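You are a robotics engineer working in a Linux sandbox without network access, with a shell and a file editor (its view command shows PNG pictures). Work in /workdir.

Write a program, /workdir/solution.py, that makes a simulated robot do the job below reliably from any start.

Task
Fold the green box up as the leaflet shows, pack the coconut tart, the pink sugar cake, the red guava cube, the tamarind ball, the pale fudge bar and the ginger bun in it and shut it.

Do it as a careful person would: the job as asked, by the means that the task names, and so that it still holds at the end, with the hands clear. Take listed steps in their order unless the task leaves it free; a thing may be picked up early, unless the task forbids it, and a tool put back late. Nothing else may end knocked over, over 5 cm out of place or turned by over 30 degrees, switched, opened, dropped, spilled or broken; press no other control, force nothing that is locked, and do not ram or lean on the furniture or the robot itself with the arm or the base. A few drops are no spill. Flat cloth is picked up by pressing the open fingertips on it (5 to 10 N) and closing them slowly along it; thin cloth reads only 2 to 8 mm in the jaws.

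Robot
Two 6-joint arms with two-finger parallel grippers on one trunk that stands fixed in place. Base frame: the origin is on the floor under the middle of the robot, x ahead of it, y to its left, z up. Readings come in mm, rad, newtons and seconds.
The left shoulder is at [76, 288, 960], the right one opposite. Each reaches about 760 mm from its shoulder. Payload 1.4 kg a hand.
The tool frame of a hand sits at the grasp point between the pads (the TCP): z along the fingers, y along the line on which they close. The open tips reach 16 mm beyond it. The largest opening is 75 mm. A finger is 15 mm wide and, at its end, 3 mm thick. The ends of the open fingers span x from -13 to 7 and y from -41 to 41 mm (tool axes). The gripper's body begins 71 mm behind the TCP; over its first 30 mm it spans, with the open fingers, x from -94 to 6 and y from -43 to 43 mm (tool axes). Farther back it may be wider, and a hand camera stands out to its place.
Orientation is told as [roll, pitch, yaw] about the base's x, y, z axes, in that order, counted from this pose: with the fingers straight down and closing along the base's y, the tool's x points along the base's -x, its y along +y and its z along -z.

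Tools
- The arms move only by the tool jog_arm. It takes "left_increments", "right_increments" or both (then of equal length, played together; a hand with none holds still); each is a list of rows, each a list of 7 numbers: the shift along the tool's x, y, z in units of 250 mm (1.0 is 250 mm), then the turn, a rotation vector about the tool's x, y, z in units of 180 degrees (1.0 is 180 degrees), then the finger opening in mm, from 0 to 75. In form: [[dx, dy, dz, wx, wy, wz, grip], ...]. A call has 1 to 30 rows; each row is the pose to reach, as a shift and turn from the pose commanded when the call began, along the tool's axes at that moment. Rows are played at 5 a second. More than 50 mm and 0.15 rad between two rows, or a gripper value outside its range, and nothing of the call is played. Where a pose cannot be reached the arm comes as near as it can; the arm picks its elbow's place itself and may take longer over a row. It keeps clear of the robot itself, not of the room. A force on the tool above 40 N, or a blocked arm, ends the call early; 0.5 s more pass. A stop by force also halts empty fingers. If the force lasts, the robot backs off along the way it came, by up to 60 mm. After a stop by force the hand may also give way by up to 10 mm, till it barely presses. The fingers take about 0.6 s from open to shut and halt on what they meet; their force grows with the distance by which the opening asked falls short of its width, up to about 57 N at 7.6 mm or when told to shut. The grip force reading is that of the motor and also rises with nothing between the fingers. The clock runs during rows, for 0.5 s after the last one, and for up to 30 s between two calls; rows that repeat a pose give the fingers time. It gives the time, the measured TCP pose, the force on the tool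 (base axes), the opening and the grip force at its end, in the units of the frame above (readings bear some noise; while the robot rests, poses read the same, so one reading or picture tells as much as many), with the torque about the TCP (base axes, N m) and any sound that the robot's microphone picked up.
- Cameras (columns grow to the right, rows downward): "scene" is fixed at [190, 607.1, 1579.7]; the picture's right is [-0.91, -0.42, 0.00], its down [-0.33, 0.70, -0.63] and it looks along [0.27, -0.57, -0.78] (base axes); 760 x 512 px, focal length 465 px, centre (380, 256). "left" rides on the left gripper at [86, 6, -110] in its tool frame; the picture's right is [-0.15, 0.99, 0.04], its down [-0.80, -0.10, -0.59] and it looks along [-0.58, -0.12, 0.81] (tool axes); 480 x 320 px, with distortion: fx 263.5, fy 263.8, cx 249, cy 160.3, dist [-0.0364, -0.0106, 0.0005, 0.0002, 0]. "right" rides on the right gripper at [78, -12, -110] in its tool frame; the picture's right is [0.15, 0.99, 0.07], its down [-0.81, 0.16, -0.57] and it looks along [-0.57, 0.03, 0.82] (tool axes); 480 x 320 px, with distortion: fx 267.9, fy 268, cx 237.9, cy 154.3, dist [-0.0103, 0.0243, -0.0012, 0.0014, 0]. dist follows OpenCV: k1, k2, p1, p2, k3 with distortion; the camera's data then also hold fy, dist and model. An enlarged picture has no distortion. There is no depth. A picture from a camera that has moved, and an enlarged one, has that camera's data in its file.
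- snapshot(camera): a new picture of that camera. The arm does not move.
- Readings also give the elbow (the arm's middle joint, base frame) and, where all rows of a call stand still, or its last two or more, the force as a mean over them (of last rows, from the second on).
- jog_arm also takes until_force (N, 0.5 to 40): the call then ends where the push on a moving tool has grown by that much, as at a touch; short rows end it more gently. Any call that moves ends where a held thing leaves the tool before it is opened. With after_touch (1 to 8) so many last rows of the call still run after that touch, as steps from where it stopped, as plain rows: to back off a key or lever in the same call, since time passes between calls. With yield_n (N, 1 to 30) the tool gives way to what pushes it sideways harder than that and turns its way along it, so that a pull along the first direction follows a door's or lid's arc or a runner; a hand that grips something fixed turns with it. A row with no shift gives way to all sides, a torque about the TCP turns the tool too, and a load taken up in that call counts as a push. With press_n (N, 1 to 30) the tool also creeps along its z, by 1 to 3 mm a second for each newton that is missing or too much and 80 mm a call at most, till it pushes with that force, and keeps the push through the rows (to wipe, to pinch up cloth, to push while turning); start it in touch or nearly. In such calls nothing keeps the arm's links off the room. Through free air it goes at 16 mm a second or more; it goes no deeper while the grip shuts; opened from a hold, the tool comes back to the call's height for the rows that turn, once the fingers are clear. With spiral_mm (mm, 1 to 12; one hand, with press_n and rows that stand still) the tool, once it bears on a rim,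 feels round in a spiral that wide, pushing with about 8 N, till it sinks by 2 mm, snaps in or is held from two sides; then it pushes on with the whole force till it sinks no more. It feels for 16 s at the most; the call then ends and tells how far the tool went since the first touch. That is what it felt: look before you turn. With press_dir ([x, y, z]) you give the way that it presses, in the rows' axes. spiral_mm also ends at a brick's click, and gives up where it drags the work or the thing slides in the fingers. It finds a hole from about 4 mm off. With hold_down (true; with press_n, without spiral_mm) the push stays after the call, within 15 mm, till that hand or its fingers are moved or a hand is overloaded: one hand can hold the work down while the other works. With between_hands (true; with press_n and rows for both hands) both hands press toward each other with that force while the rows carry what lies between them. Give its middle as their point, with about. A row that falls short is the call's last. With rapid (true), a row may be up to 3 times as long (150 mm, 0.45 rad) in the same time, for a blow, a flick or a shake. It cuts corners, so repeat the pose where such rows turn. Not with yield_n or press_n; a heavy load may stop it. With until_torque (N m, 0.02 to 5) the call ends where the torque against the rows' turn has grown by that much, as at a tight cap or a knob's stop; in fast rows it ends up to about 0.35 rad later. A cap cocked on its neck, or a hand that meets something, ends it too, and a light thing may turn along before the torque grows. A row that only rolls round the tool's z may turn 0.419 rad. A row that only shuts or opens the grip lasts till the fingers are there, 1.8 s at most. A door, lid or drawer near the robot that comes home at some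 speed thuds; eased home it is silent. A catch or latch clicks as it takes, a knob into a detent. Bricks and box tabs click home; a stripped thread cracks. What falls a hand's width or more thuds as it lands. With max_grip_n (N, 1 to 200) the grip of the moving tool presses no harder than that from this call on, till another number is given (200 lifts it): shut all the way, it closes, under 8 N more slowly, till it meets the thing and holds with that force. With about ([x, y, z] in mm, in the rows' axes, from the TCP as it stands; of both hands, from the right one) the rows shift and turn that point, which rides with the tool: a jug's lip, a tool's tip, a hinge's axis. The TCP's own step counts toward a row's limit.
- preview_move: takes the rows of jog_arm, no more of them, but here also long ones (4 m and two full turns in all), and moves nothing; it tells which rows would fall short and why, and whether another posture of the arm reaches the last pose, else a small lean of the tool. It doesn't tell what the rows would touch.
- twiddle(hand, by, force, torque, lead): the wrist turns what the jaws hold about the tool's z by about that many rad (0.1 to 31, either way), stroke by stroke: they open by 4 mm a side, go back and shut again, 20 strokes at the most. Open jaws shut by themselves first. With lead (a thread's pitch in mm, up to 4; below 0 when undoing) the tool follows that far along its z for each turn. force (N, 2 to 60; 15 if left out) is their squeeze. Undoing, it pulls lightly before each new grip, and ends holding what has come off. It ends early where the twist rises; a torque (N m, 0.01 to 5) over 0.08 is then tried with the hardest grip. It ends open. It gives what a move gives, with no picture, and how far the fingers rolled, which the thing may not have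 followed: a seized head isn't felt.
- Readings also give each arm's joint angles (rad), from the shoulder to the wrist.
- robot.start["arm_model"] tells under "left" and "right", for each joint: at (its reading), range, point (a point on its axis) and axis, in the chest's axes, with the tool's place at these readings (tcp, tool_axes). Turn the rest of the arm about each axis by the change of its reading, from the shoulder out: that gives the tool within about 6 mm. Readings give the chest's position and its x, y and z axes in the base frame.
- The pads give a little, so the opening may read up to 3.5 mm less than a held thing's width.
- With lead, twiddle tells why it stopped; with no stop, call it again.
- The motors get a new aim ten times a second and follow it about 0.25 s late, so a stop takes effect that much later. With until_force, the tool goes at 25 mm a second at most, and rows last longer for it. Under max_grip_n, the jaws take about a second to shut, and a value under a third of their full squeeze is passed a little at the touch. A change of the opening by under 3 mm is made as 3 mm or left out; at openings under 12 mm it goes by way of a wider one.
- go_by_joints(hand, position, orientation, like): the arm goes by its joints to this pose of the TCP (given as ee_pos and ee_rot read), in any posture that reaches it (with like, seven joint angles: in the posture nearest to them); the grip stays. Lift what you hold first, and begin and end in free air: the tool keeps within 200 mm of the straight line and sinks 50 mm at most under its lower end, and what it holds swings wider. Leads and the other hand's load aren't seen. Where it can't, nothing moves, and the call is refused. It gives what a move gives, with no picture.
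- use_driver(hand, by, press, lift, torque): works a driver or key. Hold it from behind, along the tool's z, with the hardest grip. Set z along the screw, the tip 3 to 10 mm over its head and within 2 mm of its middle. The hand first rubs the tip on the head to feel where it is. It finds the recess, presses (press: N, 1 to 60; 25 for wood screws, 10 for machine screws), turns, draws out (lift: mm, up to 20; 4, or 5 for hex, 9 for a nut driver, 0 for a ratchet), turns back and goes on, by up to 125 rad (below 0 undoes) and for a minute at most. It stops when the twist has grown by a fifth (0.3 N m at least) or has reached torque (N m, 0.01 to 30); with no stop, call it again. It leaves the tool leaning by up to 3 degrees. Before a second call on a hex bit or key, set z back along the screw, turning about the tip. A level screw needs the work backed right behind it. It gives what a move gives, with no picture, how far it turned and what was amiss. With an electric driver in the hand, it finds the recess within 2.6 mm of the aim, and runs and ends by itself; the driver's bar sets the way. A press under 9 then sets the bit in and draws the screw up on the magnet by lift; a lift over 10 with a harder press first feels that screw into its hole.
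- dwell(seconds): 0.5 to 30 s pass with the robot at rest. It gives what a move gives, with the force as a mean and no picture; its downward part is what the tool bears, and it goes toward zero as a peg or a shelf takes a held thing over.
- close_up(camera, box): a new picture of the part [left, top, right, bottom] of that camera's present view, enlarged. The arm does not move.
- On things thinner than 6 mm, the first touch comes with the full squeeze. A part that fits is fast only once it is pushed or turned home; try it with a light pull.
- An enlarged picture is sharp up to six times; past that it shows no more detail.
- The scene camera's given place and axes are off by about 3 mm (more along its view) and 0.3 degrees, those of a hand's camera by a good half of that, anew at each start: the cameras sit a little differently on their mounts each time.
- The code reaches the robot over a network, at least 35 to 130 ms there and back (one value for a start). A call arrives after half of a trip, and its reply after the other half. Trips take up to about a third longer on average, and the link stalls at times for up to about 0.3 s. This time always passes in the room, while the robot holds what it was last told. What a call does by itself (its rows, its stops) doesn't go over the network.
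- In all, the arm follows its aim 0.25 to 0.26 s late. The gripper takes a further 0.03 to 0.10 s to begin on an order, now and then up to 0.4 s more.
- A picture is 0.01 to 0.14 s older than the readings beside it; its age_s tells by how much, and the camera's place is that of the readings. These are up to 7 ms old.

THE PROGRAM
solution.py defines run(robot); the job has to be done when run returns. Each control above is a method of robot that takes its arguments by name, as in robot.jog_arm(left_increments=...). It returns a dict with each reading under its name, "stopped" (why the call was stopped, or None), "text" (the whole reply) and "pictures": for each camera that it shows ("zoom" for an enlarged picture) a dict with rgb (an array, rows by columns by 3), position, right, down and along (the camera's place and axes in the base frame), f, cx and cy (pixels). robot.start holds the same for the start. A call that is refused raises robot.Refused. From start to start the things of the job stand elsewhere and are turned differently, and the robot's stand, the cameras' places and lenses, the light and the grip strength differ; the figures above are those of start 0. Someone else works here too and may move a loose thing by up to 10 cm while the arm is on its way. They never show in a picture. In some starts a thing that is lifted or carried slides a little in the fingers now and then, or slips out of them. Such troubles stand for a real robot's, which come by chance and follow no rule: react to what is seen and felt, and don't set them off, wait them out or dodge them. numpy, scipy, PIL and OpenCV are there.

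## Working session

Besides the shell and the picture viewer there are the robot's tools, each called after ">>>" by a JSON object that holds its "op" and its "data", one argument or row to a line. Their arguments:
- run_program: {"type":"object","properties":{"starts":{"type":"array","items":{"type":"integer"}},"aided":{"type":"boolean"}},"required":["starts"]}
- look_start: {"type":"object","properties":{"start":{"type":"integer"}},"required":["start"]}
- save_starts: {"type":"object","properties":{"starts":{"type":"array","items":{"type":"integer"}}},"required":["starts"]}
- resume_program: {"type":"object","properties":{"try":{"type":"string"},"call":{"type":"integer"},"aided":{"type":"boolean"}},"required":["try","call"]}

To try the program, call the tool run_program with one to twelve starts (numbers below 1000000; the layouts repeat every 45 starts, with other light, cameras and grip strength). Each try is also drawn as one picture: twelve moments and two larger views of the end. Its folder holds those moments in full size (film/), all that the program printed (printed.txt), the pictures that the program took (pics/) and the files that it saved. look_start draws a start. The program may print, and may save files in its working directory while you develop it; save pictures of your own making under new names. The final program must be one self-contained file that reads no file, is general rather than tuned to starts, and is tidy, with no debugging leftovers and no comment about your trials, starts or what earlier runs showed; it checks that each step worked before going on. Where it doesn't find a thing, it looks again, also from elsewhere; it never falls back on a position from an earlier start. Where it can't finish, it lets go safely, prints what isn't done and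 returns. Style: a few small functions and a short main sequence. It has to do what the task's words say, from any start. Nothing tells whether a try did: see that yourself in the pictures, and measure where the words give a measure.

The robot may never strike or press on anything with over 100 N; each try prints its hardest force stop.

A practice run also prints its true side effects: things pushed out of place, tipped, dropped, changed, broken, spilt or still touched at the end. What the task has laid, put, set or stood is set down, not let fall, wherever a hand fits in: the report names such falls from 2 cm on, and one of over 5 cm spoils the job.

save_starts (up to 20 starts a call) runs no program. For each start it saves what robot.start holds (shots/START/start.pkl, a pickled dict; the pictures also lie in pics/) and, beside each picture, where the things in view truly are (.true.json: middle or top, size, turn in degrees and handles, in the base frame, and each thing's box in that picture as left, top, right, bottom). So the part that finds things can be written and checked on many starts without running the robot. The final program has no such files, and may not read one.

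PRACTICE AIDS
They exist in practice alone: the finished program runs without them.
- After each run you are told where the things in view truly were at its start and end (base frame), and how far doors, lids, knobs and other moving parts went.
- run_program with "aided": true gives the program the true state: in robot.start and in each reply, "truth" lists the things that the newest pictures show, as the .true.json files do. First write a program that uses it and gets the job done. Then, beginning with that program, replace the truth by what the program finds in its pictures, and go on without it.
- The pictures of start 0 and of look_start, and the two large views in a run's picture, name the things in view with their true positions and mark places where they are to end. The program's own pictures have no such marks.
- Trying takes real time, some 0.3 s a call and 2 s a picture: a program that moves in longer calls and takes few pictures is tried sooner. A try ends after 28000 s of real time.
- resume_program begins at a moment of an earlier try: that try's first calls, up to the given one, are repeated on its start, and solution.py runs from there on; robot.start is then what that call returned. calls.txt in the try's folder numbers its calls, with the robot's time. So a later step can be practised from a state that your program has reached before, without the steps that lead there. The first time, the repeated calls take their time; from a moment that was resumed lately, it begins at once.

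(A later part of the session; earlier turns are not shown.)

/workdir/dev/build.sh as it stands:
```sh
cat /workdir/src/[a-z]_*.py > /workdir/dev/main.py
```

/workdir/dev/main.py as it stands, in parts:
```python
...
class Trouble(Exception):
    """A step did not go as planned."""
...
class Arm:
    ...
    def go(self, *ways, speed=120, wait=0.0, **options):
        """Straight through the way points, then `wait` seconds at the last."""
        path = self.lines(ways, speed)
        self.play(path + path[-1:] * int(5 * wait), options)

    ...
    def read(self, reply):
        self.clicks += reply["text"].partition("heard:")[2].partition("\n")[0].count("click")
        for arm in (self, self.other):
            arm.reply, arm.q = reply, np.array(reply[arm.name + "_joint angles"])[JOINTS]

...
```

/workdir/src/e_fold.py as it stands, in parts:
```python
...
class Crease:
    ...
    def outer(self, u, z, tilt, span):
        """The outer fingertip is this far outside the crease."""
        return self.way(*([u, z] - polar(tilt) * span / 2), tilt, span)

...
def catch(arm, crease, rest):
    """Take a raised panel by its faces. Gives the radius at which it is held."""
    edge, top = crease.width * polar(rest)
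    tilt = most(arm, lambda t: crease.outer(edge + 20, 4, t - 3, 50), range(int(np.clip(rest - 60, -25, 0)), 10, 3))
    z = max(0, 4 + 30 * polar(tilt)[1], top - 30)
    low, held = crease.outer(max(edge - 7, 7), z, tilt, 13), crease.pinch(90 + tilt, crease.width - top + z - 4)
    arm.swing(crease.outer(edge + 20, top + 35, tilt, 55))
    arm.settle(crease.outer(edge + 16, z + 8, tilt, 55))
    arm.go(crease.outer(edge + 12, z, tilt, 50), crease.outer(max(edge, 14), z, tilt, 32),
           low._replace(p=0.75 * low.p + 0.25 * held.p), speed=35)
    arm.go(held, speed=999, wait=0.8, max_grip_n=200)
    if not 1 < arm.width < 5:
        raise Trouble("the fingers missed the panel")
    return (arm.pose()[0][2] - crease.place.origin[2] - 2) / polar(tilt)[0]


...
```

```bash
cd /workdir && cat src/b_see.py src/c_cal.py src/d_box.py src/z_main.py
```

```text
# ---------------------------------------------------------------- seeing the box

class Place(namedtuple("Place", "origin yaw")):
    """Where the box is: the table under the middle of its base, with y toward the lid."""

    @property
    def R(self):
        return turn(Z, self.yaw)

    def at(self, x, y, z=0.0):
        return self.origin + self.R @ [x, y, z]

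    def moved(self, x, y, yaw=0.0):
        return Place(np.array([x, y, self.origin[2]]), yaw)

    def toward(self, goal, share):
        """Part of the way to another place, turning about the middle of the flat blank."""
        yaw = self.yaw + share * (goal.yaw - self.yaw)
        return Place((1 - share) * self.at(*MIDDLE) + share * goal.at(*MIDDLE) - turn(Z, yaw) @ MIDDLE, yaw)


Panel = namedtuple("Panel", "parent hinge out outline")


def blank():
    """The panels of the flat box, each with the crease by which it hangs on its parent."""
    def mirrored(*half):
        return np.array(half + tuple((-x, y) for x, y in half[::-1]))
    panels = {
        "base": Panel(None, 81.5 * Y, -Y, mirrored((106.5, -81.5), (106.5, 81.5))),
        "front": Panel("base", -81.5 * Y, -Y, mirrored((106.5, -124), (106.5, -81.5))),
        "top": Panel("front", -124 * Y, -Y, mirrored((102.6, -131.3), (103, -124))),
        "inner": Panel("top", -131.3 * Y, -Y, mirrored(
            (40.7, -171.8), (42.5, -174.7), (73.5, -174.7), (75.3, -171.8), (100, -171.8), (102.6, -131.3))),
        "back": Panel(None, 81.5 * Y, Y, mirrored((106.2, 81.5), (106.2, 125))),
        "lid": Panel("back", 125 * Y, Y, mirrored((102, 125), (102, 277.5))),
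        "flap": Panel("lid", 277.5 * Y, Y, mirrored((97, 277.5), (85.2, 312.3)))}
    for side, which in (NEAR, "near "), (FAR, "far "):
        for name, parent, hinge, out, *outline in (
                ("side", "base", 106.5, side * X, (106.5, -78.5), (149, -78.5), (149, 78.5), (106.5, 78.5)),
                ("front ear", which + "side", 78.5, -Y,
                 (109.3, -78.5), (109.3, -133.3), (137.2, -133.3), (147.2, -113.5), (147.2, -78.5)),
                ("back ear", which + "side", 78.5, Y,
                 (109.3, 78.5), (147.2, 78.5), (147.2, 109.5), (137.2, 129.2), (109.3, 129.2)),
                ("wing", "lid", 102, side * X,
                 (102, 131.8), (113, 136), (124, 148.5), (136.6, 169.7), (136.6, 257.7), (102, 271.3))):
            panels[which + name] = Panel(parent, hinge * out, out, np.array(outline[::side]) * [side, 1])
    return panels


PANELS = blank()
MIDDLE = 70 * Y
INDEX = {name: i for i, name in enumerate(PANELS)}
CHART = np.full((1200, 1200), -1, np.int16)
for _name, _panel in PANELS.items():
    cv2.fillPoly(CHART, [np.int32(np.round(2 * _panel.outline + 400))], INDEX[_name])


def panel_at(points):
    column, row = np.clip(2 * points[..., :2] + 400.5, 0, 1199).astype(int).T
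    return CHART[row, column].T


def rim_points():
    """Points around all panels, once for each face: panel, face, place, outward direction, whether cut."""
    found = []
    for i, panel in enumerate(PANELS.values()):
        corners = np.pad(panel.outline, ((0, 0), (0, 1)))
        for a, b in zip(corners, np.roll(corners, -1, 0)):
            count = int(np.linalg.norm(b - a) / 7)
            found += [(i, face, a + (b - a) * (k + 0.5) / count, np.cross(unit(b - a), Z))
                      for k in range(count) for face in (-1, 1)]
    owner, face, points, out = map(np.array, zip(*found))
    return owner, face, points, out, panel_at(points + 1.4 * out) < 0


OWNER, FACE, RIM, OUTWARD, CUT = rim_points()


def frames(state):
    """Axes and origins that take each panel from the flat blank to the room."""
    placed = {None: (turn(Z, state[3]), state[:3] + CARD / 2 * Z)}
    for (name, panel), angle in zip(PANELS.items(), state[4:]):
        R, origin = placed[panel.parent]
        folded = R @ turn([panel.out[1], -panel.out[0], 0], angle)
        placed[name] = folded, origin + (R - folded) @ panel.hinge
    return map(np.array, zip(*(placed[name] for name in PANELS)))


class View:
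    """A picture without distortion or colour cast, and the place of its camera."""

    def __init__(self, picture):
        self.K = np.array([[picture["f"], 0, picture["cx"] - 0.5],
                           [0, picture.get("fy") or picture["f"], picture["cy"] - 0.5], [0, 0, 1]])
        self.p, self.R = camera_place(picture)
        rgb = cv2.undistort(np.float32(picture["rgb"]) + 3, self.K, picture.get("dist"))
        self.clear = cv2.erode(np.uint8(rgb[..., 0] > 2), np.ones((5, 5)), borderValue=0)
        rgb = cv2.GaussianBlur(np.maximum(rgb, 1), (0, 0), 0.8)
        self.rgb = rgb / np.median(rgb[rgb.min(2) > 0.85 * np.percentile(rgb.min(2), 97)], axis=0)
        red, green, blue = np.moveaxis(self.rgb, 2, 0)
        self.greenness = green - (red + blue) / 2
        self.green = np.uint8(green > np.maximum(1.22 * red, 1.08 * blue))

    def project(self, points, shake=np.zeros(6)):
        seen = (points - self.p - shake[:3]) @ exp(shake[3:] / 200) @ self.R @ self.K.T
        return seen[..., :2] / np.maximum(seen[..., 2:], 1)

    def on_level(self, pixels, height):
        rays = np.insert(pixels, 2, 1, axis=-1) @ np.linalg.inv(self.K).T @ self.R.T
        return self.p + rays * (height - self.p[2]) / np.minimum(rays[..., 2:], -1e-3)


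def sample(image, pixels, order=0):
    return map_coordinates(image, [pixels[..., 1], pixels[..., 0]], order=order)


def borders(view, state):
    """Where the green should end in this view: panels, points on them, and the way out of the green."""
    axes, origins = frames(state)
    R, eyes = axes[OWNER], np.einsum("pji,pj->pi", axes, view.p - origins)[:, None]

    def depth(points):
        rays = unit(points - view.p) @ axes
        far = -eyes[..., 2] / (rays[..., 2] + 1e-9)
        hit = (far > 0) & (panel_at(eyes + far[..., None] * rays) == np.arange(len(axes))[:, None])
        return np.where(hit, far, np.inf).min(0)

    points, out, normal = rotated(R, RIM) + origins[OWNER], rotated(R, OUTWARD), R[:, :, 2] * FACE[:, None]
    distance, eye = np.linalg.norm(view.p - points, axis=1), unit(view.p - points)
    pixel = distance / view.K[0, 0]
    aside = unit(np.cross(np.cross(out, normal), eye))
    aside *= np.sign(dot(aside, normal))[:, None]
    points = points + CARD / 2 * np.where(CUT[:, None], normal, aside)
    beyond, across = (np.isfinite(depth(points + way * (2.5 + 2 * pixel[:, None]) * aside)) for way in (1, -1))
    flutes_show = CARD * dot(out, eye) > np.maximum(pixel, 1)
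    usable = np.where(CUT, np.where(flutes_show, beyond, (beyond != across) & (dot(normal, eye) > 0)),
                      across & ~beyond)
    pixels = view.project(points)
    usable &= (depth(points) > distance - 6) & (sample(view.clear, pixels) > 0)
    leaving = unit(((aside * np.where(beyond, -1, 1)[:, None]) @ view.R)[:, :2])
    local = np.einsum("nji,nj->ni", R, points - origins[OWNER])
    return OWNER[usable], local[usable], pixels[usable], leaving[usable]


def edges(view, pixels, leaving, reach):
    """How far along each line the green ends, and whether it does."""
    steps = np.arange(-reach - 4, reach + 4.1, 0.25)
    lines = pixels[:, None] + steps[:, None] * leaving[:, None]
    level = sample(view.greenness, lines, 1)
    drop = -4 * gaussian_filter1d(level, 2, axis=1, order=1)[:, 12:-12]
    fair = (sample(view.green, lines[:, :-24]) & sample(view.clear, lines[:, 24:])) > 0
    fair &= (drop > 0.1 * level[:, :-24]) & (drop >= np.roll(drop, 1, 1)) & (drop >= np.roll(drop, -1, 1))
    merit = fair * drop * np.maximum(0, 1 - (steps[12:-12] / (reach + 0.9)) ** 2)
    return steps[12:-12][merit.argmax(1)], merit.max(1, initial=0) > 0.004


class Fit(namedtuple("Fit", "state shake weight support")):
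    def __gt__(self, other):
        return self.support > other.support


def fit(view, state, spread, unrest=4.0, reach=22):
    """Fit the box, and the camera's place a little, to the edges in a view."""
    spread = np.r_[spread, [unrest] * 6]
    free, start = np.flatnonzero(spread), np.r_[state, np.zeros(6)]
    values = start.copy()
    for reach in np.r_[np.geomspace(reach, 3, 9), 3, 3]:
        moved = copy.copy(view)
        moved.p, moved.R = view.p + values[-6:-3], exp(values[-3:] / 200) @ view.R
        owner, local, pixels, leaving = borders(moved, values[:-6])
        miss, found = edges(view, pixels, leaving, reach)

        def shift(values):
            axes, origins = frames(values[:-6])
            return dot(view.project(rotated(axes[owner], local) + origins[owner], values[-6:]) - pixels, leaving)

        slopes = np.transpose([shift(values + 0.01 * step) / 0.01 for step in np.eye(len(values))[free]])
        step, noise = np.zeros(len(free)), reach / 4
        for _ in range(4):
            trusted = slopes.T * found / (noise ** 2 + (miss - slopes @ step) ** 2) / 4
            weight = trusted @ slopes + np.diag(spread[free] ** -2.0)
            step = np.linalg.solve(weight, trusted @ miss + (start - values)[free] / spread[free] ** 2)
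        values[free] += step
    agree = found & (np.abs(miss) < 1.6)
    return Fit(values[:-6], values[-6:], weight[-6:, -6:], agree.sum() / (len(agree) + 10))


def search(view, state, turns):
    """Slide the box's shape over the whole table, and fit it where it covers the most green."""
    corner, cell = np.array([0, -500]), 4
    grid = np.moveaxis(np.mgrid[:230, :330], 0, -1) * cell + corner
    pixels = view.project(np.insert(np.float64(grid), 2, state[2], axis=2))
    chart = np.float32((2.0 * sample(view.green, pixels) - 1) * sample(view.clear, pixels))
    tries = []
    for yaw in state[3] + turns:
        shape = np.zeros((170, 170), np.float32)
        for R, origin, panel in zip(*frames(np.r_[state[:3], yaw, state[4:]]), PANELS.values()):
            shadow = view.on_level(view.project(panel.outline @ R[:, :2].T + origin), state[2])
            cv2.fillPoly(shape, [np.int32((shadow - state[:3])[:, 1::-1] / cell + 85.5)], 1)
        scores = cv2.filter2D(chart, -1, 2 * shape - cv2.dilate(shape, np.ones((11, 11))))
        best = np.unravel_index(scores.argmax(), scores.shape)
        tries.append((scores.max(), *grid[best], state[2], yaw))
    return np.r_[max(tries)[1:], state[4:]]


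def hand_view(arm):
    """A picture from the hand's camera, with the hand itself masked."""
    view = View(arm.robot.snapshot(camera=arm.name)["pictures"][arm.name])
    p, R = arm.pose()
    view.p, view.R = p + R @ arm.eye, R @ arm.eye_axes
    for side in -1, 1:
        finger = (FINGER + arm.width / 2 * Y) * [1, side, 1]
        cv2.fillConvexPoly(view.clear, cv2.convexHull(np.int32(view.project(p + finger @ R.T))), 0)
    view.clear[int(0.81 * len(view.clear)):] = 0
    return view


FINGER = np.array([(8, -3, 3), (8, 6, 3), (-8, -3, 3), (10, -3, -71), (10, 28, -62), (-91, 30, -60), (-91, -4, -60)])


def upright(camera):
    """Tool axes with the fingers straight down and the hand's camera on this side."""
    return np.column_stack([camera, np.cross(camera, Z), -Z])


def heading(degrees):
    return np.r_[polar(degrees), 0]


def gaze(arm, target, eye, camera, grip=75):
    """The way point that shows the target above the fingertips, seen from `eye`."""
    level = upright(camera)
    now, wanted = level @ unit([-0.36, 0, 0.93]), unit(target - eye)
    R = exp(unit(np.cross(now, wanted)) * np.arccos(now @ wanted)) @ level
    return Way(eye - R @ arm.eye, R, grip)


def rest(arm, swivel=0.0):
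    """Draw the arm back above its base, turned away from the other one by `swivel` rad."""
    q = [swivel * np.sign(arm.points[0, 1] * arm.axes[0, 2]), 0, 1.75, 1.25, 1.57, 0]
    arm.swing(Way(*arm.forward(q + arm.offset)[:2], arm.way.grip))


def viewpoints(arm, place, low, high):
    """Hand poses of all sorts, within the given corners, that show the flat box."""
    dice = np.random.default_rng(0)
    for _ in range(3000):
        eye = dice.uniform(low, high) + place.origin * Z
        target = place.at(*dice.uniform([-80, -120], [80, 220]))
        way = gaze(arm, target, eye, heading(dice.uniform(0, 360)))
        sight = target - eye
        if (way.p[2] > place.origin[2] + 80 and 270 < way.p[0] < 500 and way.R[2, 2] < -0.6
                and 180 < np.linalg.norm(sight) < -1.7 * sight[2] and (way.p - 180 * way.R[:, 2])[0] > 210
                and arm.solve(way, margin=0.15) is not None):
            yield way


def calibrate(arm, state, ways):
    """Find the joints' offsets, and how the arm's base and camera sit, from views of the flat box."""
    spread = np.r_[0.01, 0.015, 0.015, 0.06, 0.02, 0.06, 15, 8, 5, [2.5] * 3, [0.003] * 3]
    eye, eye_axes, errors, sights = arm.eye, arm.eye_axes, 0 * spread, []

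    def misses(errors):
        arm.offset, arm.shift, slid, twist = np.split(errors * spread, [6, 9, 12])
        arm.eye, arm.eye_axes = eye + slid, exp(twist) @ eye_axes
        found = [errors]
        for q, seen_p, seen_R, weight in sights:
            p, R, _ = arm.forward(q + arm.offset)
            miss = np.r_[seen_p - p - R @ arm.eye, 200 * log(seen_R @ (R @ arm.eye_axes).T)]
            found.append(2 * np.arcsinh(weight @ miss / 2))
        return np.concatenate(found)

    for way in itertools.islice(ways, 30):
        arm.swing(way)
        view = hand_view(arm)
        seen = fit(view, state, 0 * state, unrest=30, reach=70 if len(sights) < 3 else 25)
        if seen.support > 0.68:
            weight = np.linalg.cholesky(np.linalg.inv(np.linalg.inv(seen.weight) / 2 + 0.6 * np.eye(6))).T
            sights.append((arm.q, view.p + seen.shake[:3], exp(seen.shake[3:] / 200) @ view.R, weight))
            errors = least_squares(misses, errors, max_nfev=4).x
            misses(errors)
        if len(sights) == 16:
            return
    raise Trouble(f"the {arm.name} camera does not see the box well enough")


class Box:
    """What is known of the box: its place, and the angle of each crease."""

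    def __init__(self, robot):
        self.robot, self.state = robot, np.r_[400, 0, 740, 0, np.zeros(len(PANELS))]
        self.seen = self.state.copy()

    def __getitem__(self, name):
        return self.state[4 + INDEX[name]]

    def __setitem__(self, name, angle):
        self.state[4 + INDEX[name]] = angle

    @property
    def place(self):
        return Place(self.state[:3].copy(), (self.state[3] + 160) % 360 - 160)

    @place.setter
    def place(self, place):
        self.state[:4] = *place.origin, place.yaw

    def find_flat(self):
        """Find the flat box, and the table's height, with the fixed camera."""
        view = View(self.robot.snapshot(camera="scene")["pictures"]["scene"])
        rough = search(view, self.state, np.arange(0, 360, 4))
        seen = fit(view, rough, np.r_[30, 30, 20, 10, np.zeros(len(PANELS))], unrest=0.001, reach=10)
        if seen.support < 0.45:
            raise Trouble("the box is not to be seen")
        self.state = seen.state

    def look(self, arm, *moved):
        """Measure the box from where the hand is. The creases named may have moved less than intended."""
        view, loose = hand_view(arm), np.r_[[False] * 4, [name in moved for name in PANELS]]
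        spread = np.where(loose, 12, np.r_[10, 10, 0, 4, 0.3 + 1.5 * (np.abs(self.state[4:]) > 5)])
        guesses = [self.state + share * loose * (self.seen - self.state) for share in (0, 0.5, 1)]
        fits = [fit(view, guess, spread) for guess in guesses]
        if max(fits).support < 0.6:
            fits += [fit(view, search(view, guess, np.arange(-40, 41, 5)), spread) for guess in guesses[::2]]
        if max(fits).support < 0.4:
            raise Trouble("the box does not look as it should")
        self.state = next(seen.state for seen in fits if seen.support > max(fits).support - 0.02)
        self.seen = self.state.copy()


def hover(arm, target, cameras=(180, 150, 210, 120, 240, 90, 270), slant=20, distance=265):
    """Bring the hand's camera to look down on a point, from the first of these directions that it can."""
    ways = (gaze(arm, target, target + distance * turn(heading(camera + 90), slant + more) @ Z, heading(camera))
            for camera in cameras for more in (0, -10, 10, -20, 20))
    arm.swing(first(arm, (way for way in ways if (way.p - 180 * way.R[:, 2])[0] > 210)))


def first(arm, ways):
    """The first of the way points that is well within reach."""
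    for way in ways:
        if arm.solve(way, margin=0.08) is not None:
            return way
    raise Trouble(f"the {arm.name} hand cannot reach its work")


def get_bearings(left, right, box):
    """Find the flat box and calibrate both arms on it."""
    rest(right, 0.6)
    rest(left, 1.2)
    box.find_flat()
    before = box.place
    for arm, low, high in (left, 0, 480), (right, -300, 220):
        calibrate(arm, box.state, viewpoints(arm, before, [220, low, 170], [520, high, 330]))
        rest(arm, 1.2 if arm is left else 0.0)
    check = Box(box.robot)
    check.find_flat()
    if np.linalg.norm(check.place.at(*MIDDLE) - before.at(*MIDDLE)) > 6:
        raise Trouble("the box was moved meanwhile")


# ---------------------------------------------------------------- the job

def let_go(left, right, box):
    """Stop pressing, open the hands and lift them clear."""
    for arm in left, right:
        try:
            arm.go(arm.way._replace(force=0 * Z), speed=60)
            arm.go(arm.way._replace(grip=max(arm.way.grip, 45)), speed=30, max_grip_n=200)
            if arm.way.p[2] < box.place.origin[2] + 110:
                release(arm, arm.way.grip)
        except (Trouble, arm.robot.Refused) as trouble:
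            print(f"{arm.name} hand: {trouble}")


def attempt(step, left, right, box, tries=3):
    for _ in range(tries):
        try:
            step(left, right, box)
            return True
        except (Trouble, box.robot.Refused) as trouble:
            print(f"{step.__name__}: {trouble}")
            let_go(left, right, box)
    return False


STEPS = [get_bearings, sides_up, ears_in, front_wall_up, front_wall_over, lock_tabs, back_wall_up,
         wings_up, flap_in, set_down]
```

```bash
cd /workdir && cat dev/harness.py dev/full.py dev/lg.sh dev/lq.sh dev/mont.py; cat solution.py
```

```text
import main,pickle,os,time,traceback,builtins
from main import *
cv2.setNumThreads(1)
np.set_printoptions(linewidth=200,suppress=True,precision=1)
TRUE={'front':'front wall','top':'wall top','inner':'inner wall','back':'back wall','lid':'lid','flap':'lid flap'}
for a,b in(('near ','left '),('far ','right ')):
    for n in('side','front ear','back ear','wing'): TRUE[a+n]=b+n.replace('wing','lid wing')
G=dict(calls=0,frame=0*Z,step='',fix=False)
def say(*a):
    with open('log.txt','a') as f: builtins.print(G['calls'],*a,file=f)
main.print=lambda *a,**k:say('!!',*a)
class Proxy:
    def __init__(s,r): s.r,s.start,s.Refused=r,r.start,r.Refused
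    def __getattr__(s,n):
        f=getattr(s.r,n)
        def call(**k):
            G['calls']+=1;r=f(**k);s.last=r
            if 'heard:' in r['text']: say('heard',r['text'].partition('heard:')[2].partition('\n')[0])
            return r
        return call
def truth(r):
    s=np.full(19,np.nan);T={t['name']:t for t in r.get('truth',[])}
    for n,t in TRUE.items():
        for k,v in T.items():
            if 'now' in v and k[10:]==t: s[4+INDEX[n]]=v['now']
    b=T.get('green box')
    if b:
        s[:2]=b['centre'][:2]-turn(Z,b['yaw'])[:2,1]*81.5*(1-polar(b['tilt'])[0])+G['frame'][:2];s[3]=b['yaw'];s[4]=b['tilt'];s[4+INDEX['back']]-=b['tilt']
    return s
def diff(a,t):
    d=a-t;d[3]=(d[3]+90)%180-90;return d
_look=Box.look
def look(s,arm,*moved,**k):
    prior=s.state.copy();err=None
    try: _look(s,arm,*moved,**k)
    except Trouble as e: err=e
    t=truth(s.robot.last);d=diff(s.state,t)
    bad={n:(round(s[n]),round(t[4+i])) for n,i in INDEX.items() if abs(d[4+i])>4 or(n in moved and t[4+i]==t[4+i])}
    say('look',s.state[[0,1,3]].round(),'err',d[[0,1,3]],'sup %.2f'%G['fit'].support,bad,err or '')
    with open('looks.pkl','ab') as f: pickle.dump((G['calls'],G['step'],moved,prior,t,s.robot.last['pictures'][arm.name],G['view'].p,G['view'].R,np.packbits(G['view'].clear)),f)
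    if G['fix'] and(err or(np.abs(d)>[7,7,9,4]+[9]*15).any()):
        say('FIXED');s.state=s.state-np.nan_to_num(d)
    elif err: raise err
    L=arm if arm.name=='left' else arm.other;pickle.dump((L,L.other,s,G['calls'],G['frame']),open('at%d.pkl'%G['calls'],'wb'))
Box.look=look
_fit=main.fit
def fit(view,*a,**k):
    f=_fit(view,*a,**k)
    if G.get('view') is not view or f.support>G['fit'].support: G.update(view=view,fit=f)
    return f
main.fit=fit
_cal=main.calibrate
def calibrate(arm,state,ways):
    G['frame']=0*Z;t=truth(G['start']);G['frame']=np.nan_to_num(state[:3]-t[:3])
    _cal(arm,state,ways);say('cal',arm.name,(arm.offset*1000).round(),arm.shift,'frame',G['frame'])
main.calibrate=calibrate
def traced(name):
    f=getattr(main,name)
    def g(arm,*a,**k):
        try: return f(arm,*a,**k)
        finally: say(' ',name,'w',arm.width,'e',(arm.pose()[0]-arm.way.p).round(),'f',arm.way.force.round())
    setattr(main,name,g)
for n in('catch','pinch','follow'): traced(n)
Arm.loaded=False
Arm.__getstate__=lambda s:{**s.__dict__,'robot':None,'reply':{k:v for k,v in s.reply.items() if k not in('pictures','truth')}}
Box.__getstate__=lambda s:{**s.__dict__,'robot':None,'last':None}
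def go(robot,resume=None,at=None,until=None,fix=False,steps=None,tries=3):
    r=Proxy(robot);G['fix']=fix;names=[s.__name__ for s in STEPS]
    if robot.start['t']:
        import glob
        def gap(f): a=pickle.load(open(f,'rb'))[0].reply;return abs(a['t']-robot.start['t'])+sum(np.abs(np.subtract(a[k],robot.start[k])).sum() for k in('left_ee_pos','right_ee_pos'))
        f=min(glob.glob('/workdir/runs/*/%s.pkl'%('at%d'%at if at else resume)),key=gap);say(f,gap(f))
        L,R,box,G['calls'],G['frame']=pickle.load(open(f,'rb'));i=names.index(resume) if resume in names else 0
        box.seen=getattr(box,'seen',box.state.copy());L.robot=R.robot=box.robot=r;q=L.q;L.read(robot.start);say('resumed',np.abs(q-L.q).max())
    else:
        G['start']=robot.start;L,R,box=Arm(r,'left'),Arm(r,'right'),Box(r);L.other,R.other=R,L;i=0
    t0=time.time()
    for step in steps or STEPS[i:]:
        G['step']=n=step.__name__;pickle.dump((L,R,box,G['calls'],G['frame']),open(n+'.pkl','wb'));say('STEP',n,'t',L.reply['t'],'real',round(time.time()-t0))
        if n==until: break
        try: ok=attempt(step,L,R,box,tries)
        except Exception: say(traceback.format_exc());ok=False
        if not ok: builtins.print('FAILED',n);break
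    else: pickle.dump((L,R,box,G['calls'],G['frame']),open('end.pkl','wb'));say('END real',round(time.time()-t0))

def watch(box,names,arms=('right',),cam='right',when=lambda:True):
    _play=Arm.play
    def play(s,*a):
        _play(s,*a)
        if s.name in arms and when():
            t=truth(s.robot.snapshot(camera=cam or s.name));P=box.place;I=lambda v:' '.join('%.0f'%x for x in v)
            say('tip',I(P.R.T@(s.pose()[0]-P.origin)),'f',I(P.R.T@s.way.force),'w',s.width,'a',I(t[4+INDEX[n]] for n in names),'d',I(t[:2]-P.origin[:2]))
    Arm.play=play
def peek(box,names,funcs,cam=None):
    """log the true angles after each go() called straight from these functions"""
    on=[0];watch(box,names,('left','right'),cam,lambda:on[0]);_go=Arm.go
    def go(s,*a,**k):
        on[0]=sys._getframe(1).f_code.co_name in funcs
        try: _go(s,*a,**k)
        finally: on[0]=0
    Arm.go=go
import sys
import sys
sys.path.insert(0,'/workdir/dev')
import harness,main
from main import *
def spy(L,R,box): harness.peek(box,('front','top','inner'),('front_wall_over','lock_tabs'))
def run(robot): harness.go(robot,steps=[spy]+STEPS,fix=True,tries=2)
# usage: lg.sh RUN START [from-step] [to-step]
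sed -n "/STEP ${3:-get}/,/STEP ${4:-zzz}/p" /workdir/runs/$1_start$2/log.txt | grep -Ev "${5:-zzzz}" | sed -E "s/\. / /g;s/\.\]/]/g;s/ +/ /g;s/\[ /[/g;s/ \]/]/g;s/['{}():,]//g;s/ look//;s/ err//;s/sup 0//;s/near /n/g;s/far /f/g;s/the box does not look as it should/NOLOOK/;s/ f \[0 0 0\]//;s/ f 0 0 0//;s/ real [0-9]*//;s/the readings are from.*//" | tr '\n' '|'; echo
for d in /workdir/runs/$1_start*; do s=${d##*start}; echo "== $s"; sh /workdir/dev/lg.sh $1 $s ${2:-sides} ${3:-zzz} "\{'[a-z ]*(side|wing|flap)': \((-?[0-9]|1[0-7]), |pinch w [12]"; done; date
#!/usr/bin/env python3
# usage: mont.py run cols width [glob filter] [from:to]
import sys,glob,cv2,numpy as np
run=sys.argv[1];cols=int(sys.argv[2]);w=int(sys.argv[3]);pat=sys.argv[4] if len(sys.argv)>4 else '*'
d=sorted(glob.glob('/workdir/runs/*'),key=lambda p:int(p.split('/')[-1].split('_')[0]))[-1] if run=='last' else glob.glob('/workdir/runs/%03d_*'%int(run))[0]
fs=[f for f in sorted(glob.glob(d+'/pics/*'+pat+'*.png')) if '/000_' not in f] if '/' not in pat else sorted(glob.glob(d+'/'+pat))
if len(sys.argv)>5:
    a=sys.argv[5]
    fs=eval('fs['+a+']') if ':' in a else [fs[int(i)] for i in a.split(',')]
h=int(w*512/760);ims=[]
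for f in fs:
    im=cv2.imread(f);im=(255*(im/255.)**.7).astype(np.uint8)
    im=cv2.resize(im,(w,h),interpolation=cv2.INTER_AREA);cv2.putText(im,f.split('/')[-1][:-4],(3,14),0,.5,(0,0,255),1);ims.append(im)
while len(ims)%cols: ims.append(ims[0]*0)
cv2.imwrite('/tmp/m.png',np.vstack([np.hstack(ims[i:i+cols]) for i in range(0,len(ims),cols)]))
print(d,len(fs))
import sys
sys.path.insert(0,'/workdir/dev')
import harness,main
from main import *
def test(arm,R,box):
    harness.watch(box,('far side','base'),('left',),'left')
    crease,rest=Crease(box.place,'far side'),box['far side']
    edge, top = crease.width * polar(rest)
    tilt = most(arm, lambda t: crease.outer(edge + 20, 4, t - 3, 50), range(int(np.clip(rest - 60, -25, 0)), 10, 3))
    z = max(0, 4 + 30 * polar(tilt)[1], top - 30);harness.say(tilt,z)
    low, held = crease.outer(max(edge - 7, 7), z, tilt, 13), crease.pinch(90 + tilt, crease.width - top + z - 4)
    arm.swing(crease.outer(edge + 20, top + 35, tilt, 55))
    arm.settle(crease.outer(edge + 16, z + 8, tilt, 55))
    for w in (crease.outer(edge + 8, z, tilt, 48), crease.outer(max(edge-2, 14), z, tilt, 32)._replace(force=-9*Z),crease.outer(max(edge-4, 14), z+2, tilt, 22)._replace(force=-9*Z),low._replace(p=0.75 * low.p + 0.25 * held.p,force=-6*Z)): arm.go(w,speed=35,max_grip_n=200)
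    arm.go(held, speed=999, wait=0.8, max_grip_n=200)
    r=(arm.pose()[0][2] - crease.place.origin[2] - 2) / polar(tilt)[0]
    arm.go(crease.pinch(90,r),speed=80)
    carry(arm,box,box.place.moved(393,280))
def run(robot): harness.go(robot,'sides_up',at=209,steps=[test],fix=True,tries=1)
```

```bash
cd /workdir && python3 - <<'E'
import re
s=open('src/e_fold.py').read()
old=s[s.index("    arm.go(crease.outer(edge + 12, z, tilt, 50)"):s.index("    arm.go(held, speed=999")]
new='''    press = -9 * Z * (rest < 45)
    arm.go(crease.outer(edge + 8, z, tilt, 48), crease.outer(max(edge - 2, 14), z, tilt, 32)._replace(force=press),
           crease.outer(max(edge - 4, 14), z + 2, tilt, 22)._replace(force=press),
           low._replace(p=0.75 * low.p + 0.25 * held.p, force=0.7 * press), speed=35, max_grip_n=200)
'''
s=s.replace(old,new).replace("if not 1 < arm.width < 5:\n        raise Trouble(\"the fingers missed the panel\")","if not 1 < arm.width < 6.5:\n        raise Trouble(\"the fingers missed the panel\")")
open('src/e_fold.py','w').write(s)
E
sh dev/build.sh; grep -l click runs/*/printed.txt | head -30; cat dev/front2.py; sh dev/lg.sh 111 3 front_wall_over
```

```text
runs/063_start0/printed.txt
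import sys,os
sys.path.insert(0,'/workdir/dev')
from steps import *
def run(robot):
    x=Ex(robot);L,R=x.L,x.R;P=x.look();brief(x,'right',FW[:3])
    def F(u,z,t=50,g=40):
        Rr=lean(P.yaw+88,t,-1);return Way(P.at(-10,-81.5-u,z)-Rr[:,1]*np.sign(Rr[2,1])*g/2,Rr,g,0*Z,np.sign(Rr[2,1])*g/2)
    N=lambda a:P.R@[0,-polar(a+90)[0],polar(a+90)[1]]
    def C(h,h2,h3,t=50):
        e=42.5*polar(h)+7.3*polar(h+h2)+41*polar(h+h2+h3)+[0,1.5]
        a=max(h+h2+h3,105-t);p=e-14*polar(a)+3*polar(a-90)
        return F(*p,t)._replace(force=N(h+h2+h3))
    def path(*keys): return [C(*v) for a,b in zip(keys,keys[1:]) for v in np.linspace(a,b,int(np.linalg.norm(C(*a).p-C(*b).p)/2)+1,endpoint=False)]
    H=lambda z,f=0:Way(P.at(0,35,z),turn(P.R@X,-15)@upright(P.R@-X),0,-f*Z)
    L.swing(H(100));L.settle(H(18),4);L.go(H(3),H(3,20),speed=30)
    R.swing(F(95,45));R.settle(F(82,42),4);R.go(C(33,2,2)._replace(force=0*Z),speed=50)
    try: follow(R,path((33,2,2,50),(65,6,5,45),(91,7,6,36),(93,50,10,33),(93,92,10,32),(93,92,40,31)),1.5,15)
    except Trouble as e: print(e)
    x.st('L');print(angs(x),x.look())
358 STEP front_wall_over t 766.0|362 pinch w 2.1 e [1 1 2]|364 tip -106 54 20 f 0 0 -15 w 2.1 a 35 1 1 d 2 -1|385 follow w 40.0 e [1 -0 -6] f [-1 4 -5]|389 tip -54 -69 1 f 0 0 -19 w 39.8 a 90 98 33 d 1 -0|391 tip -56 -129 91 w 65.1 a 52 57 16 d 1 -0|394 tip -106 56 23 w 2.1 a 52 57 16 d 1 1|398 [387 283 1] [-1.6 0.3 0.2] .85 front 52 52 top 44 57 inner 33 16 nside 80 80 fside 92 90 |398 FIXED|398 STEP lock_tabs t 824.0|404 tip 1 -90 28 f 0 0 -3 w 0.0 a 28 64 16 d 2 30|406 tip -3 -82 13 f 0 0 -5 w 0.0 a 40 58 16 d 1 37|408 tip -10 -78 -1 f 0 0 -18 w 0.0 a 41 57 16 d 0 45|410 tip -10 -78 -1 f 0 0 -18 w 0.0 a 38 70 17 d 3 51|412 tip -11 -80 -0 f 0 0 -10 w 0.0 a 41 57 16 d 3 51|414 tip -11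 -79 -1 f 0 0 -20 w 0.0 a 41 57 16 d 3 51|416 tip -11 -77 -1 f 0 0 -20 w 0.0 a 38 79 19 d 4 56|418 tip -2 -77 11 w 0.0 a 43 57 16 d 5 56|420 tip 0 -78 13 w 12.0 a 43 57 16 d 5 56|422 tip 0 -78 13 w 45.3 a 43 57 16 d 4 65|426 [389 283 1] [-4 -65 1] .01 front 52 44 top 57 57 inner 62 16 NOLOOK|426 FIXED|426 !! lock_tabs the tabs do not hold|435 tip 1 -90 25 f 0 0 -3 w 0.0 a 26 66 17 d 2 30|437 tip -2 -85 12 f 0 0 -5 w 0.0 a 38 59 17 d 1 35|438 !! lock_tabs stopped in row 4 left hand the force on the tool passed its limit at 40 N |
```

```bash
cd /workdir && cat runs/063_start0/printed.txt | cut -c1-250 | head -40; ls runs/063_start0; cat dev/tuck1.py; sed -n 1,200p runs/063_start0/solution.py 2>/dev/null | head -40
```

```text
(20, 10) [ -5.4 -68.8  17.8] e [-0.1 -0.9 -4.2] [-0.4 -0.3 -0.1] F [-5. -9. 13.] 8.8 23.2 [89.9, 72.0, 108.2] [ 0.  0. 44.] -2.0 31
(20, 20) [ -5.  -68.9  12.9] e [ 0.3 -1.  -9.1] [-0.3 -0.3  0.1] F [-2. -9. 26.] 9.0 21.7 [89.5, 81.6, 99.0] [ 0.  0. 45.] -2.0 32
heard: click, click
(20, 27) [ -5.9 -65.4  -8.2] e [ -0.7   2.5 -30.2] [ 0.1 -0.5 -0.2] F [ 3. -2. 27.] 9.0 19.5 [89.5, 82.3, 98.2] [ 0.  0. 46.] -2.0 33
(12, 27) [ -5.9 -65.4  -8.2] e [ -0.7   2.5 -30.2] [ 0.1 -0.5 -0.2] F [ 2. -4. 27.] 9.0 12.4 [89.5, 82.3, 98.2] [ 0.  0. 46.] -2.0 33
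(8, 20) [ -4.4 -59.8   2.5] e [  0.9   8.1 -19.5] [ 1.2 -1.1 -0.2] F [-3. -6. 13.] 9.0 12.5 [89.5, 82.3, 98.2] [ 0.  0. 46.] -2.0 33
calls.txt
film
film.png
pics
printed.txt
solution.py
import sys,os
sys.path.insert(0,'/workdir/dev')
from steps import *
LID=('back wall','lid','lid flap','left lid wing')
def run(robot):
    x=Ex(robot);L,R=x.L,x.R;P=x.look()
    K=lambda *a,**k:lidway(P,*a,**k)
    def st(t,h='left'): x.st(t,*LID,cam='right',h=h);[print(l) for l in L.reply['text'].split('\n') if 'heard' in l]
    W=lambda y,z,f=0:Way(P.at(0,y,z),lean(P.yaw+80,55,-1),0,f*P.R@Y)
    R.swing(W(-130,90));R.settle(W(-95,32),3);R.go(W(-82,32),speed=30)
    L.swing(K(50,0,0,dr=90));L.go(K(36,0,33,15,dr=70),K(36,0,33,15))
    L.go(*(K(*k,f=2*(k[0]>40)) for k in((38,0,33),(60,3,8),(75,5,-9),(88,8,-22),(88,28,-22),(88,45,-15),(86,62,0),(84,74,10),(85,79,20))),speed=80);st('on')
    P=x.look()
    R.go(W(-95,40));R.settle(W(-90,60),2)
    for y in(-70,-62,-55):
        R.go(W(y,60),speed=20,wait=.4);st(y,'right')
    L.go(K(88,84,20,f=2),speed=30);st('in')
    if ang(x,'lid')<78: return
    R.go(W(-110,55))
    for f in(2,6,14):
        L.go(K(90,90,20,f=f),speed=30,wait=1+10*(f>10));st(f)
    robot.snapshot(camera='left')
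    for off in(0,5,10,20): L.go(K(90,90,20,off),speed=30,wait=1);st(off)
    L.go(K(90,90,10,120),speed=50);print(angs(x,LID));park(x)
import sys,os
sys.path.insert(0,'/workdir/dev')
from steps import *
def run(robot):
    x=Ex(robot);L,R=x.L,x.R;P=x.look()
    def st(t): x.st(t,*FW[:3],h='right');[print(l) for l in R.reply['text'].split('\n') if not l.startswith(('left','right','chest','stops','t:'))]
    d=(R.way.R[:,2]-Z)/1.93
    for g,f in((20,10),(20,20),(20,27),(12,27),(8,20)):
        R.go(R.way._replace(force=f*d),wait=2,max_grip_n=g);st((g,f))
    robot.close_up(camera='scene',box=[330,290,480,390])
    robot.snapshot(camera='left')
```

```bash
cd /workdir && for r in 103 104 105 106 107 108 109 110 112; do for d in runs/${r}_*; do echo "== $d"; sed -E "s/\. / /g;s/ +/ /g" $d/log.txt | tail -n +3 | cut -c1-70 | tail -14 | tr '\n' '|'; echo; done; done | cut -c1-900
```

```text
== runs/103_start11
394 tip -11 -62 29 f 0 -3 -15 w 41.0 a 105 55 10 0 d 4 4|396 tip -11 -63 27 f 0 -5 -15 w 41.0 a 105 56 10 0 d 4 4|398 tip -11 -64 27 f 0 -6 -16 w 41.0 a 105 56 10 0 d 4 4|400 tip -13 -66 20 f 0 -7 -18 w 41.0 a 105 56 10 0 d 4 4|400 follow w 41.0 e [-2 1 2.] f [ 1 -7 -18.]|405 tip -6 -71 30 f 0 0 0 w 10.3 a 52 158 9 5 d 7 10|407 tip -10 -79 20 f 0 0 0 w 14.1 a 53 158 9 0 d 7 13|409 tip -9 -72 30 f 0 0 0 w 8.0 a 56 158 7 3 d 9 16|410 lock w 8.4 e [0 0 0.] f [0 0 0.]|410 !! front: stopped in row 3 (right hand): the force on the tool pas|416 tip -8 -72 23 f 0 0 0 w 8.4 a 58 158 6 0 d 9 16|418 tip -5 -72 26 f 0 0 0 w 45.2 a 58 158 6 0 d 9 16|420 tip -6 -72 26 f 0 0 0 w 45.2 a 58 158 6 0 d 9 16|422 tip -10 -112 82 f 0 0 0 w 45.2 a 58 158 6 0 d 9 16|
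== runs/104_start11
333 STEP slow t 726.3 real 0|333 STEP front_wall_over t 726.3 real 0|361 follow w 40.3 e [-0 4 -2.] f [-0 2 -7.]|363 tip -52 -57 27 f 0 0 -18 w 40.7 a 104 54 12 0 d 4 4|366 tip -51 -61 21 f 0 0 -22 w 41.4 a 103 59 11 0 d 4 4|368 tip -47 -63 45 f 0 0 0 w 51.3 a 99 52 6 0 d 4 4|370 tip -49 -104 58 f 0 0 0 w 65.4 a 76 37 2 0 d 4 4|372 tip -49 -127 90 f 0 0 0 w 65.4 a 60 33 2 0 d 4 4|377 look [390 293 4.] err [ 0.2 -0.1 1 ] sup 0.74 {'front': (38, 60), |377 FIXED|377 !! front_wall_over: the inner wall does not keep its bend|381 tip -27 -59 143 f 0 0 0 w 74.9 a 60 33 2 0 d 0 0|386 tip -68 -328 172 f 0 0 0 w 44.8 a 60 33 2 0 d 0 0|
== runs/105_start11
237 STEP sides_up t 525.6 real 0|239 look [377 280 1.] err [-0.2 -0.4 1.5] sup 0.80 {'near side': (78, |248 look [375 280 -1.] err [-2.2 -0.9 0.2] sup 0.82 {'near side': (82,|258 look [374 282 -1.] err [-2.8 0 0.1] sup 0.81 {'near side': (83, 82|262 !! sides_up: stopped in row 10 (left hand): the force on the tool |
== runs/106_start11
396 tip -11 -69 3 f 0 0 -4 w 26.2 a 88 68 87 1 87 87 d -2 -1|398 tip -4 -77 5 f 0 0 -2 w 8.7 a 90 70 110 1 88 88 d 7 2|400 tip -4 -77 5 f 0 0 -2 w 8.7 a 90 70 110 1 88 88 d 7 2|402 tip -4 -77 5 f 0 0 -2 w 8.7 a 90 70 110 1 88 88 d 7 2|404 tip -4 -77 5 f 0 0 -2 w 8.7 a 90 70 110 1 88 88 d 7 2|406 tip -4 -77 5 f 0 0 -2 w 8.7 a 90 70 110 1 88 88 d 7 2|408 tip -5 -77 7 f 0 0 0 w 12.2 a 90 67 108 1 88 88 d 7 -0|410 tip 2 -76 9 f 0 0 0 w 45.2 a 55 40 65 0 83 83 d 9 8|412 tip -2 -77 9 f 0 0 0 w 45.2 a 54 40 65 0 83 83 d 8 8|415 look [396 306 3.] err [-3.5 0.6 -1.3] sup 0.68 {'front': (45, 52),|415 FIXED|415 !! lock_tabs: the tabs do not hold|419 tip -14 -34 144 f 0 0 0 w 74.9 a 52 40 65 0 82 83 d 0 0|424 tip -83 -340 172 f 0 0 0 w 44.8 a 52 40 65 0 82 83 d 0 0|
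== runs/107_start11
400 tip -5 -73 6 f 0 0 -15 w 8.7 a 90 72 108 1 88 88 d -2 3|402 tip -9 -72 3 f 0 0 -25 w 8.7 a 90 72 108 1 88 88 d -2 3|404 tip -6 -73 5 f 0 0 -20 w 9.1 a 91 72 108 0 88 88 d -2 3|406 tip -6 -74 4 f 0 0 -20 w 12.2 a 91 74 106 0 88 88 d -2 3|408 tip -6 -75 3 f 0 0 -20 w 16.0 a 91 75 105 0 88 88 d -2 3|410 tip -8 -72 2 f 0 0 -20 w 8.7 a 90 73 107 0 88 88 d -2 6|412 tip -7 -74 3 f 0 0 -20 w 8.7 a 90 73 107 10 88 88 d -2 3|414 tip -7 -71 2 f 0 0 -20 w 8.7 a 90 73 107 1 88 88 d -3 6|416 tip -8 -65 -0 f 0 0 -20 w 14.8 a 91 74 106 0 88 88 d -4 13|418 tip -7 -73 4 f 0 0 -5 w 8.7 a 90 70 110 0 88 88 d -2 5|420 tip -4 -74 9 f 0 0 0 w 8.7 a 90 70 111 1 88 88 d 1 4|422 tip -1 -75 14 f 0 0 0 w 12.2 a 90 66 109 2 88 88 d 3 2|424 tip 1 -77 13 f 0 0 0 w 44.8 a 56 43 64 0 83 83 d 3 8|424 END real 130|
== runs/108_start11
362 tip -55 -87 63 f 0 4 -1 w 39.5 a 91 9 7 92 nan 90 91 d 9 3|364 tip -56 -85 61 f 0 5 -2 w 39.5 a 91 12 8 92 nan 90 91 d 8 4|366 tip -56 -83 62 f 0 6 -2 w 39.5 a 91 14 10 92 nan 90 92 d 8 4|368 tip -55 -80 60 f 0 7 -3 w 39.5 a 91 19 11 92 nan 90 92 d 8 4|370 tip -56 -75 57 f 0 7 -4 w 39.5 a 91 31 11 92 nan 90 93 d 8 4|372 tip -56 -69 50 f 0 7 -5 w 39.9 a 91 50 11 92 nan 90 96 d 8 4|374 tip -54 -66 41 f 0 6 -7 w 39.9 a 91 66 13 92 nan 108 100 d 8 4|374 follow w 39.9 e [ 2 -5 -4.] f [-0 6 -7.]|376 tip -53 -67 37 f 0 0 -7 w 40.3 a 91 70 14 91 nan 105 100 d 8 4|378 tip -53 -67 28 f 0 0 -9 w 40.3 a 91 88 15 90 nan 100 100 d 8 4|380 tip -53 -67 26 f 0 0 -11 w 40.3 a 91 90 16 91 nan 100 100 d 8 5|382 tip -52 -65 8 f 0 0 -13 w 40.3 a 91 98 39 91 nan 92 93 d 8 4|384 tip -53 -66 7 f 0 0 -15 w 40.3 a 90 98 39 90 nan 91 92 d 8 4|384 END real 84|
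== runs/109_start14
246 catch w 2.3 e [-6 -2 15.] f [0 0 0.]|261 look [398 282 -0.] err [ 1.1 0.4 -0.4] sup 0.83 {'far side': (85, |265 catch w 2.0 e [-3 0 2.] f [0 0 0.]|276 look [398 278 -1.] err [1.6 1.8 0.4] sup 0.76 {'far side': (89, 89|276 FIXED|276 STEP ears_in t 579.7 real 660|285 pinch w 2.0 e [ 5 -2 0.] f [0 0 0.]|295 pinch w 2.0 e [ 1 -0 0.] f [0 0 0.]|305 look [396 276 -1.] err [ 0.4 0.9 -0.4] sup 0.77 {'near front ear':|309 pinch w 74.8 e [-2 -3 1.] f [0 0 0.]|309 !! ears_in: the left hand cannot reach its work|319 look [395 275 -1.] err [0.2 2.9 0.2] sup 0.73 {'near front ear': (|323 pinch w 74.8 e [ 1 -1 -1.] f [0 0 0.]|323 !! ears_in: the left hand cannot reach its work|
== runs/109_start3
202 look [375 283 0.] err [-0.3 1.3 0.5] sup 0.74 {'far side': (8, 7)}|213 look [376 284 1.] err [-0.9 1.7 0.7] sup 0.75 {'far side': (12, 11|226 look [377 284 0.] err [-0.9 1.9 0.5] sup 0.72 {'far side': (14, 13|239 look [378 284 1.] err [-1 2 0.6] sup 0.75 {'far side': (18, 16)} |249 look [379 285 1.] err [-0.5 2.7 0.8] sup 0.73 {'far side': (21, 18|257 catch w 0.0 e [ -9 3 -10.] f [0 0 0.]|257 !! sides_up: the fingers missed the panel|267 look [376 280 4.] err [ 1.1 4.2 -0.4] sup 0.78 {'near side': (78, |269 look [377 278 4.] err [ 1.6 1.9 -0.2] sup 0.80 {'far side': (17, 1|282 look [376 279 4.] err [-0.7 2.6 0.2] sup 0.71 {'far side': (21, 19|295 look [378 279 4.] err [-0.4 2.5 0.2] sup 0.73 {'far side': (23, 21|303 catch w 0.0 e [-7 1 1.] f [0 0 0.]|303 !! sides_up: the fingers missed the panel|310 !! right hand: the right hand cannot reach its work|
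== runs/110_start14

== runs/110_start3

== runs/112_start14
209 STEP test t 447.0 real 0|209 -7 0.34391969784557563|211 tip 144 17 52 f 0 0 0 w 55.1 a 16 0 d -4 -1|213 tip 137 18 15 f 0 0 0 w 55.1 a 16 0 d -4 -1|215 tip 136 18 12 f 0 0 0 w 55.1 a 16 0 d -4 -1|217 tip 135 18 4 f 0 0 0 w 49.0 a 16 0 d -4 -1|219 tip 135 19 5 f 0 0 0 w 32.5 a 14 0 d -1 -1|221 tip 136 20 9 f 0 0 0 w 13.6 a 12 0 d -7 1|223 tip 111 19 26 f 0 0 0 w 0.0 a 13 0 d -18 1|223 END real 14|sed: can't read runs/110_start14/log.txt: No such file or directory
sed: can't read runs/110_start3/log.txt: No such file or directory
```

```bash
cd /workdir && sh dev/lg.sh 106 11 '' | cut -c1-1200; cat runs/106_start11/solution.py; cat runs/062_start0/solution.py; cut -c1-200 runs/062_start0/printed.txt | tail -12
```

```text
import sys
sys.path.insert(0,'/workdir/dev')
import harness,main
from main import *
def slow(L,R,box):
    on=[0]
    harness.watch(box,('front','top','inner','base','near side','far side'),('left','right'),None,lambda:on[0])
    _go=Arm.go
    def go(s,*ways,wait=0,**k):
        on[0]=sys._getframe(1).f_code.co_name in('front_wall_over','lock_tabs','grip')
        for i,w in enumerate(ways): _go(s,w,wait=wait*(i==len(ways)-1),**k)
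        on[0]=0
    Arm.go=go
def run(robot): harness.go(robot,'front_wall_over',steps=[slow,front_wall_over,lock_tabs],fix=True,tries=1)
import sys,os
sys.path.insert(0,'/workdir/dev')
from steps import *
def run(robot):
    x=Ex(robot);L,R=x.L,x.R;P=x.look()
    def st(t): x.st(t,*FW[:3],h='right');[print(l) for l in R.reply['text'].split('\n') if not l.startswith(('left','right','chest','stops','t:'))]
    R.go(R.way,wait=3);st('w')
    for f in(30,20,14,10,7):
        grip(R,0,f,wait=3);st(f)
w [ -4.9 -67.3  21.9] e [ 0.4  0.6 -0.1] [ 0.1 -0.2  0. ] F [-6. -7.  1.] 8.6 57.1 [89.9, 71.2, 108.9] [ 0.  0. 44.] -2.0 31
30 [ -4.6 -68.3  20.9] e [ 0.7 -0.4 -1.1] [ 0.1 -0.  -0.1] F [-5. -5.  1.] 8.8 30.1 [89.9, 71.2, 108.9] [ 0.  0. 43.] -2.0 31
20 [ -6.9 -69.7  21.7] e [-1.6 -1.8 -0.3] [-0.6  0.4  0. ] F [-10. -11.   1.] 8.8 23.2 [89.9, 71.2, 108.9] [-2. -2. 43.] -2.0 30
14 [ -7.4 -69.8  21.6] e [-2.1 -1.9 -0.4] [-0.5  0.5  0.1] F [2. 2. 1.] 9.0 13.4 [89.9, 71.2, 108.9] [-2. -2. 43.] -2.0 30
10 [ -6.  -70.1  21.7] e [-0.7 -2.2 -0.3] [-0.5  0.4 -0.1] F [1. 1. 1.] 9.0 12.6 [89.9, 71.2, 108.9] [-2. -2. 43.] -2.0 30
7 [ -6.8 -69.1  22. ] e [-1.5 -1.3 -0. ] [-0.3  0.3  0.1] F [5. 5. 0.] 9.5 7.3 [89.8, 71.6, 107.8] [-2. -2. 42.] -2.0 30
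```

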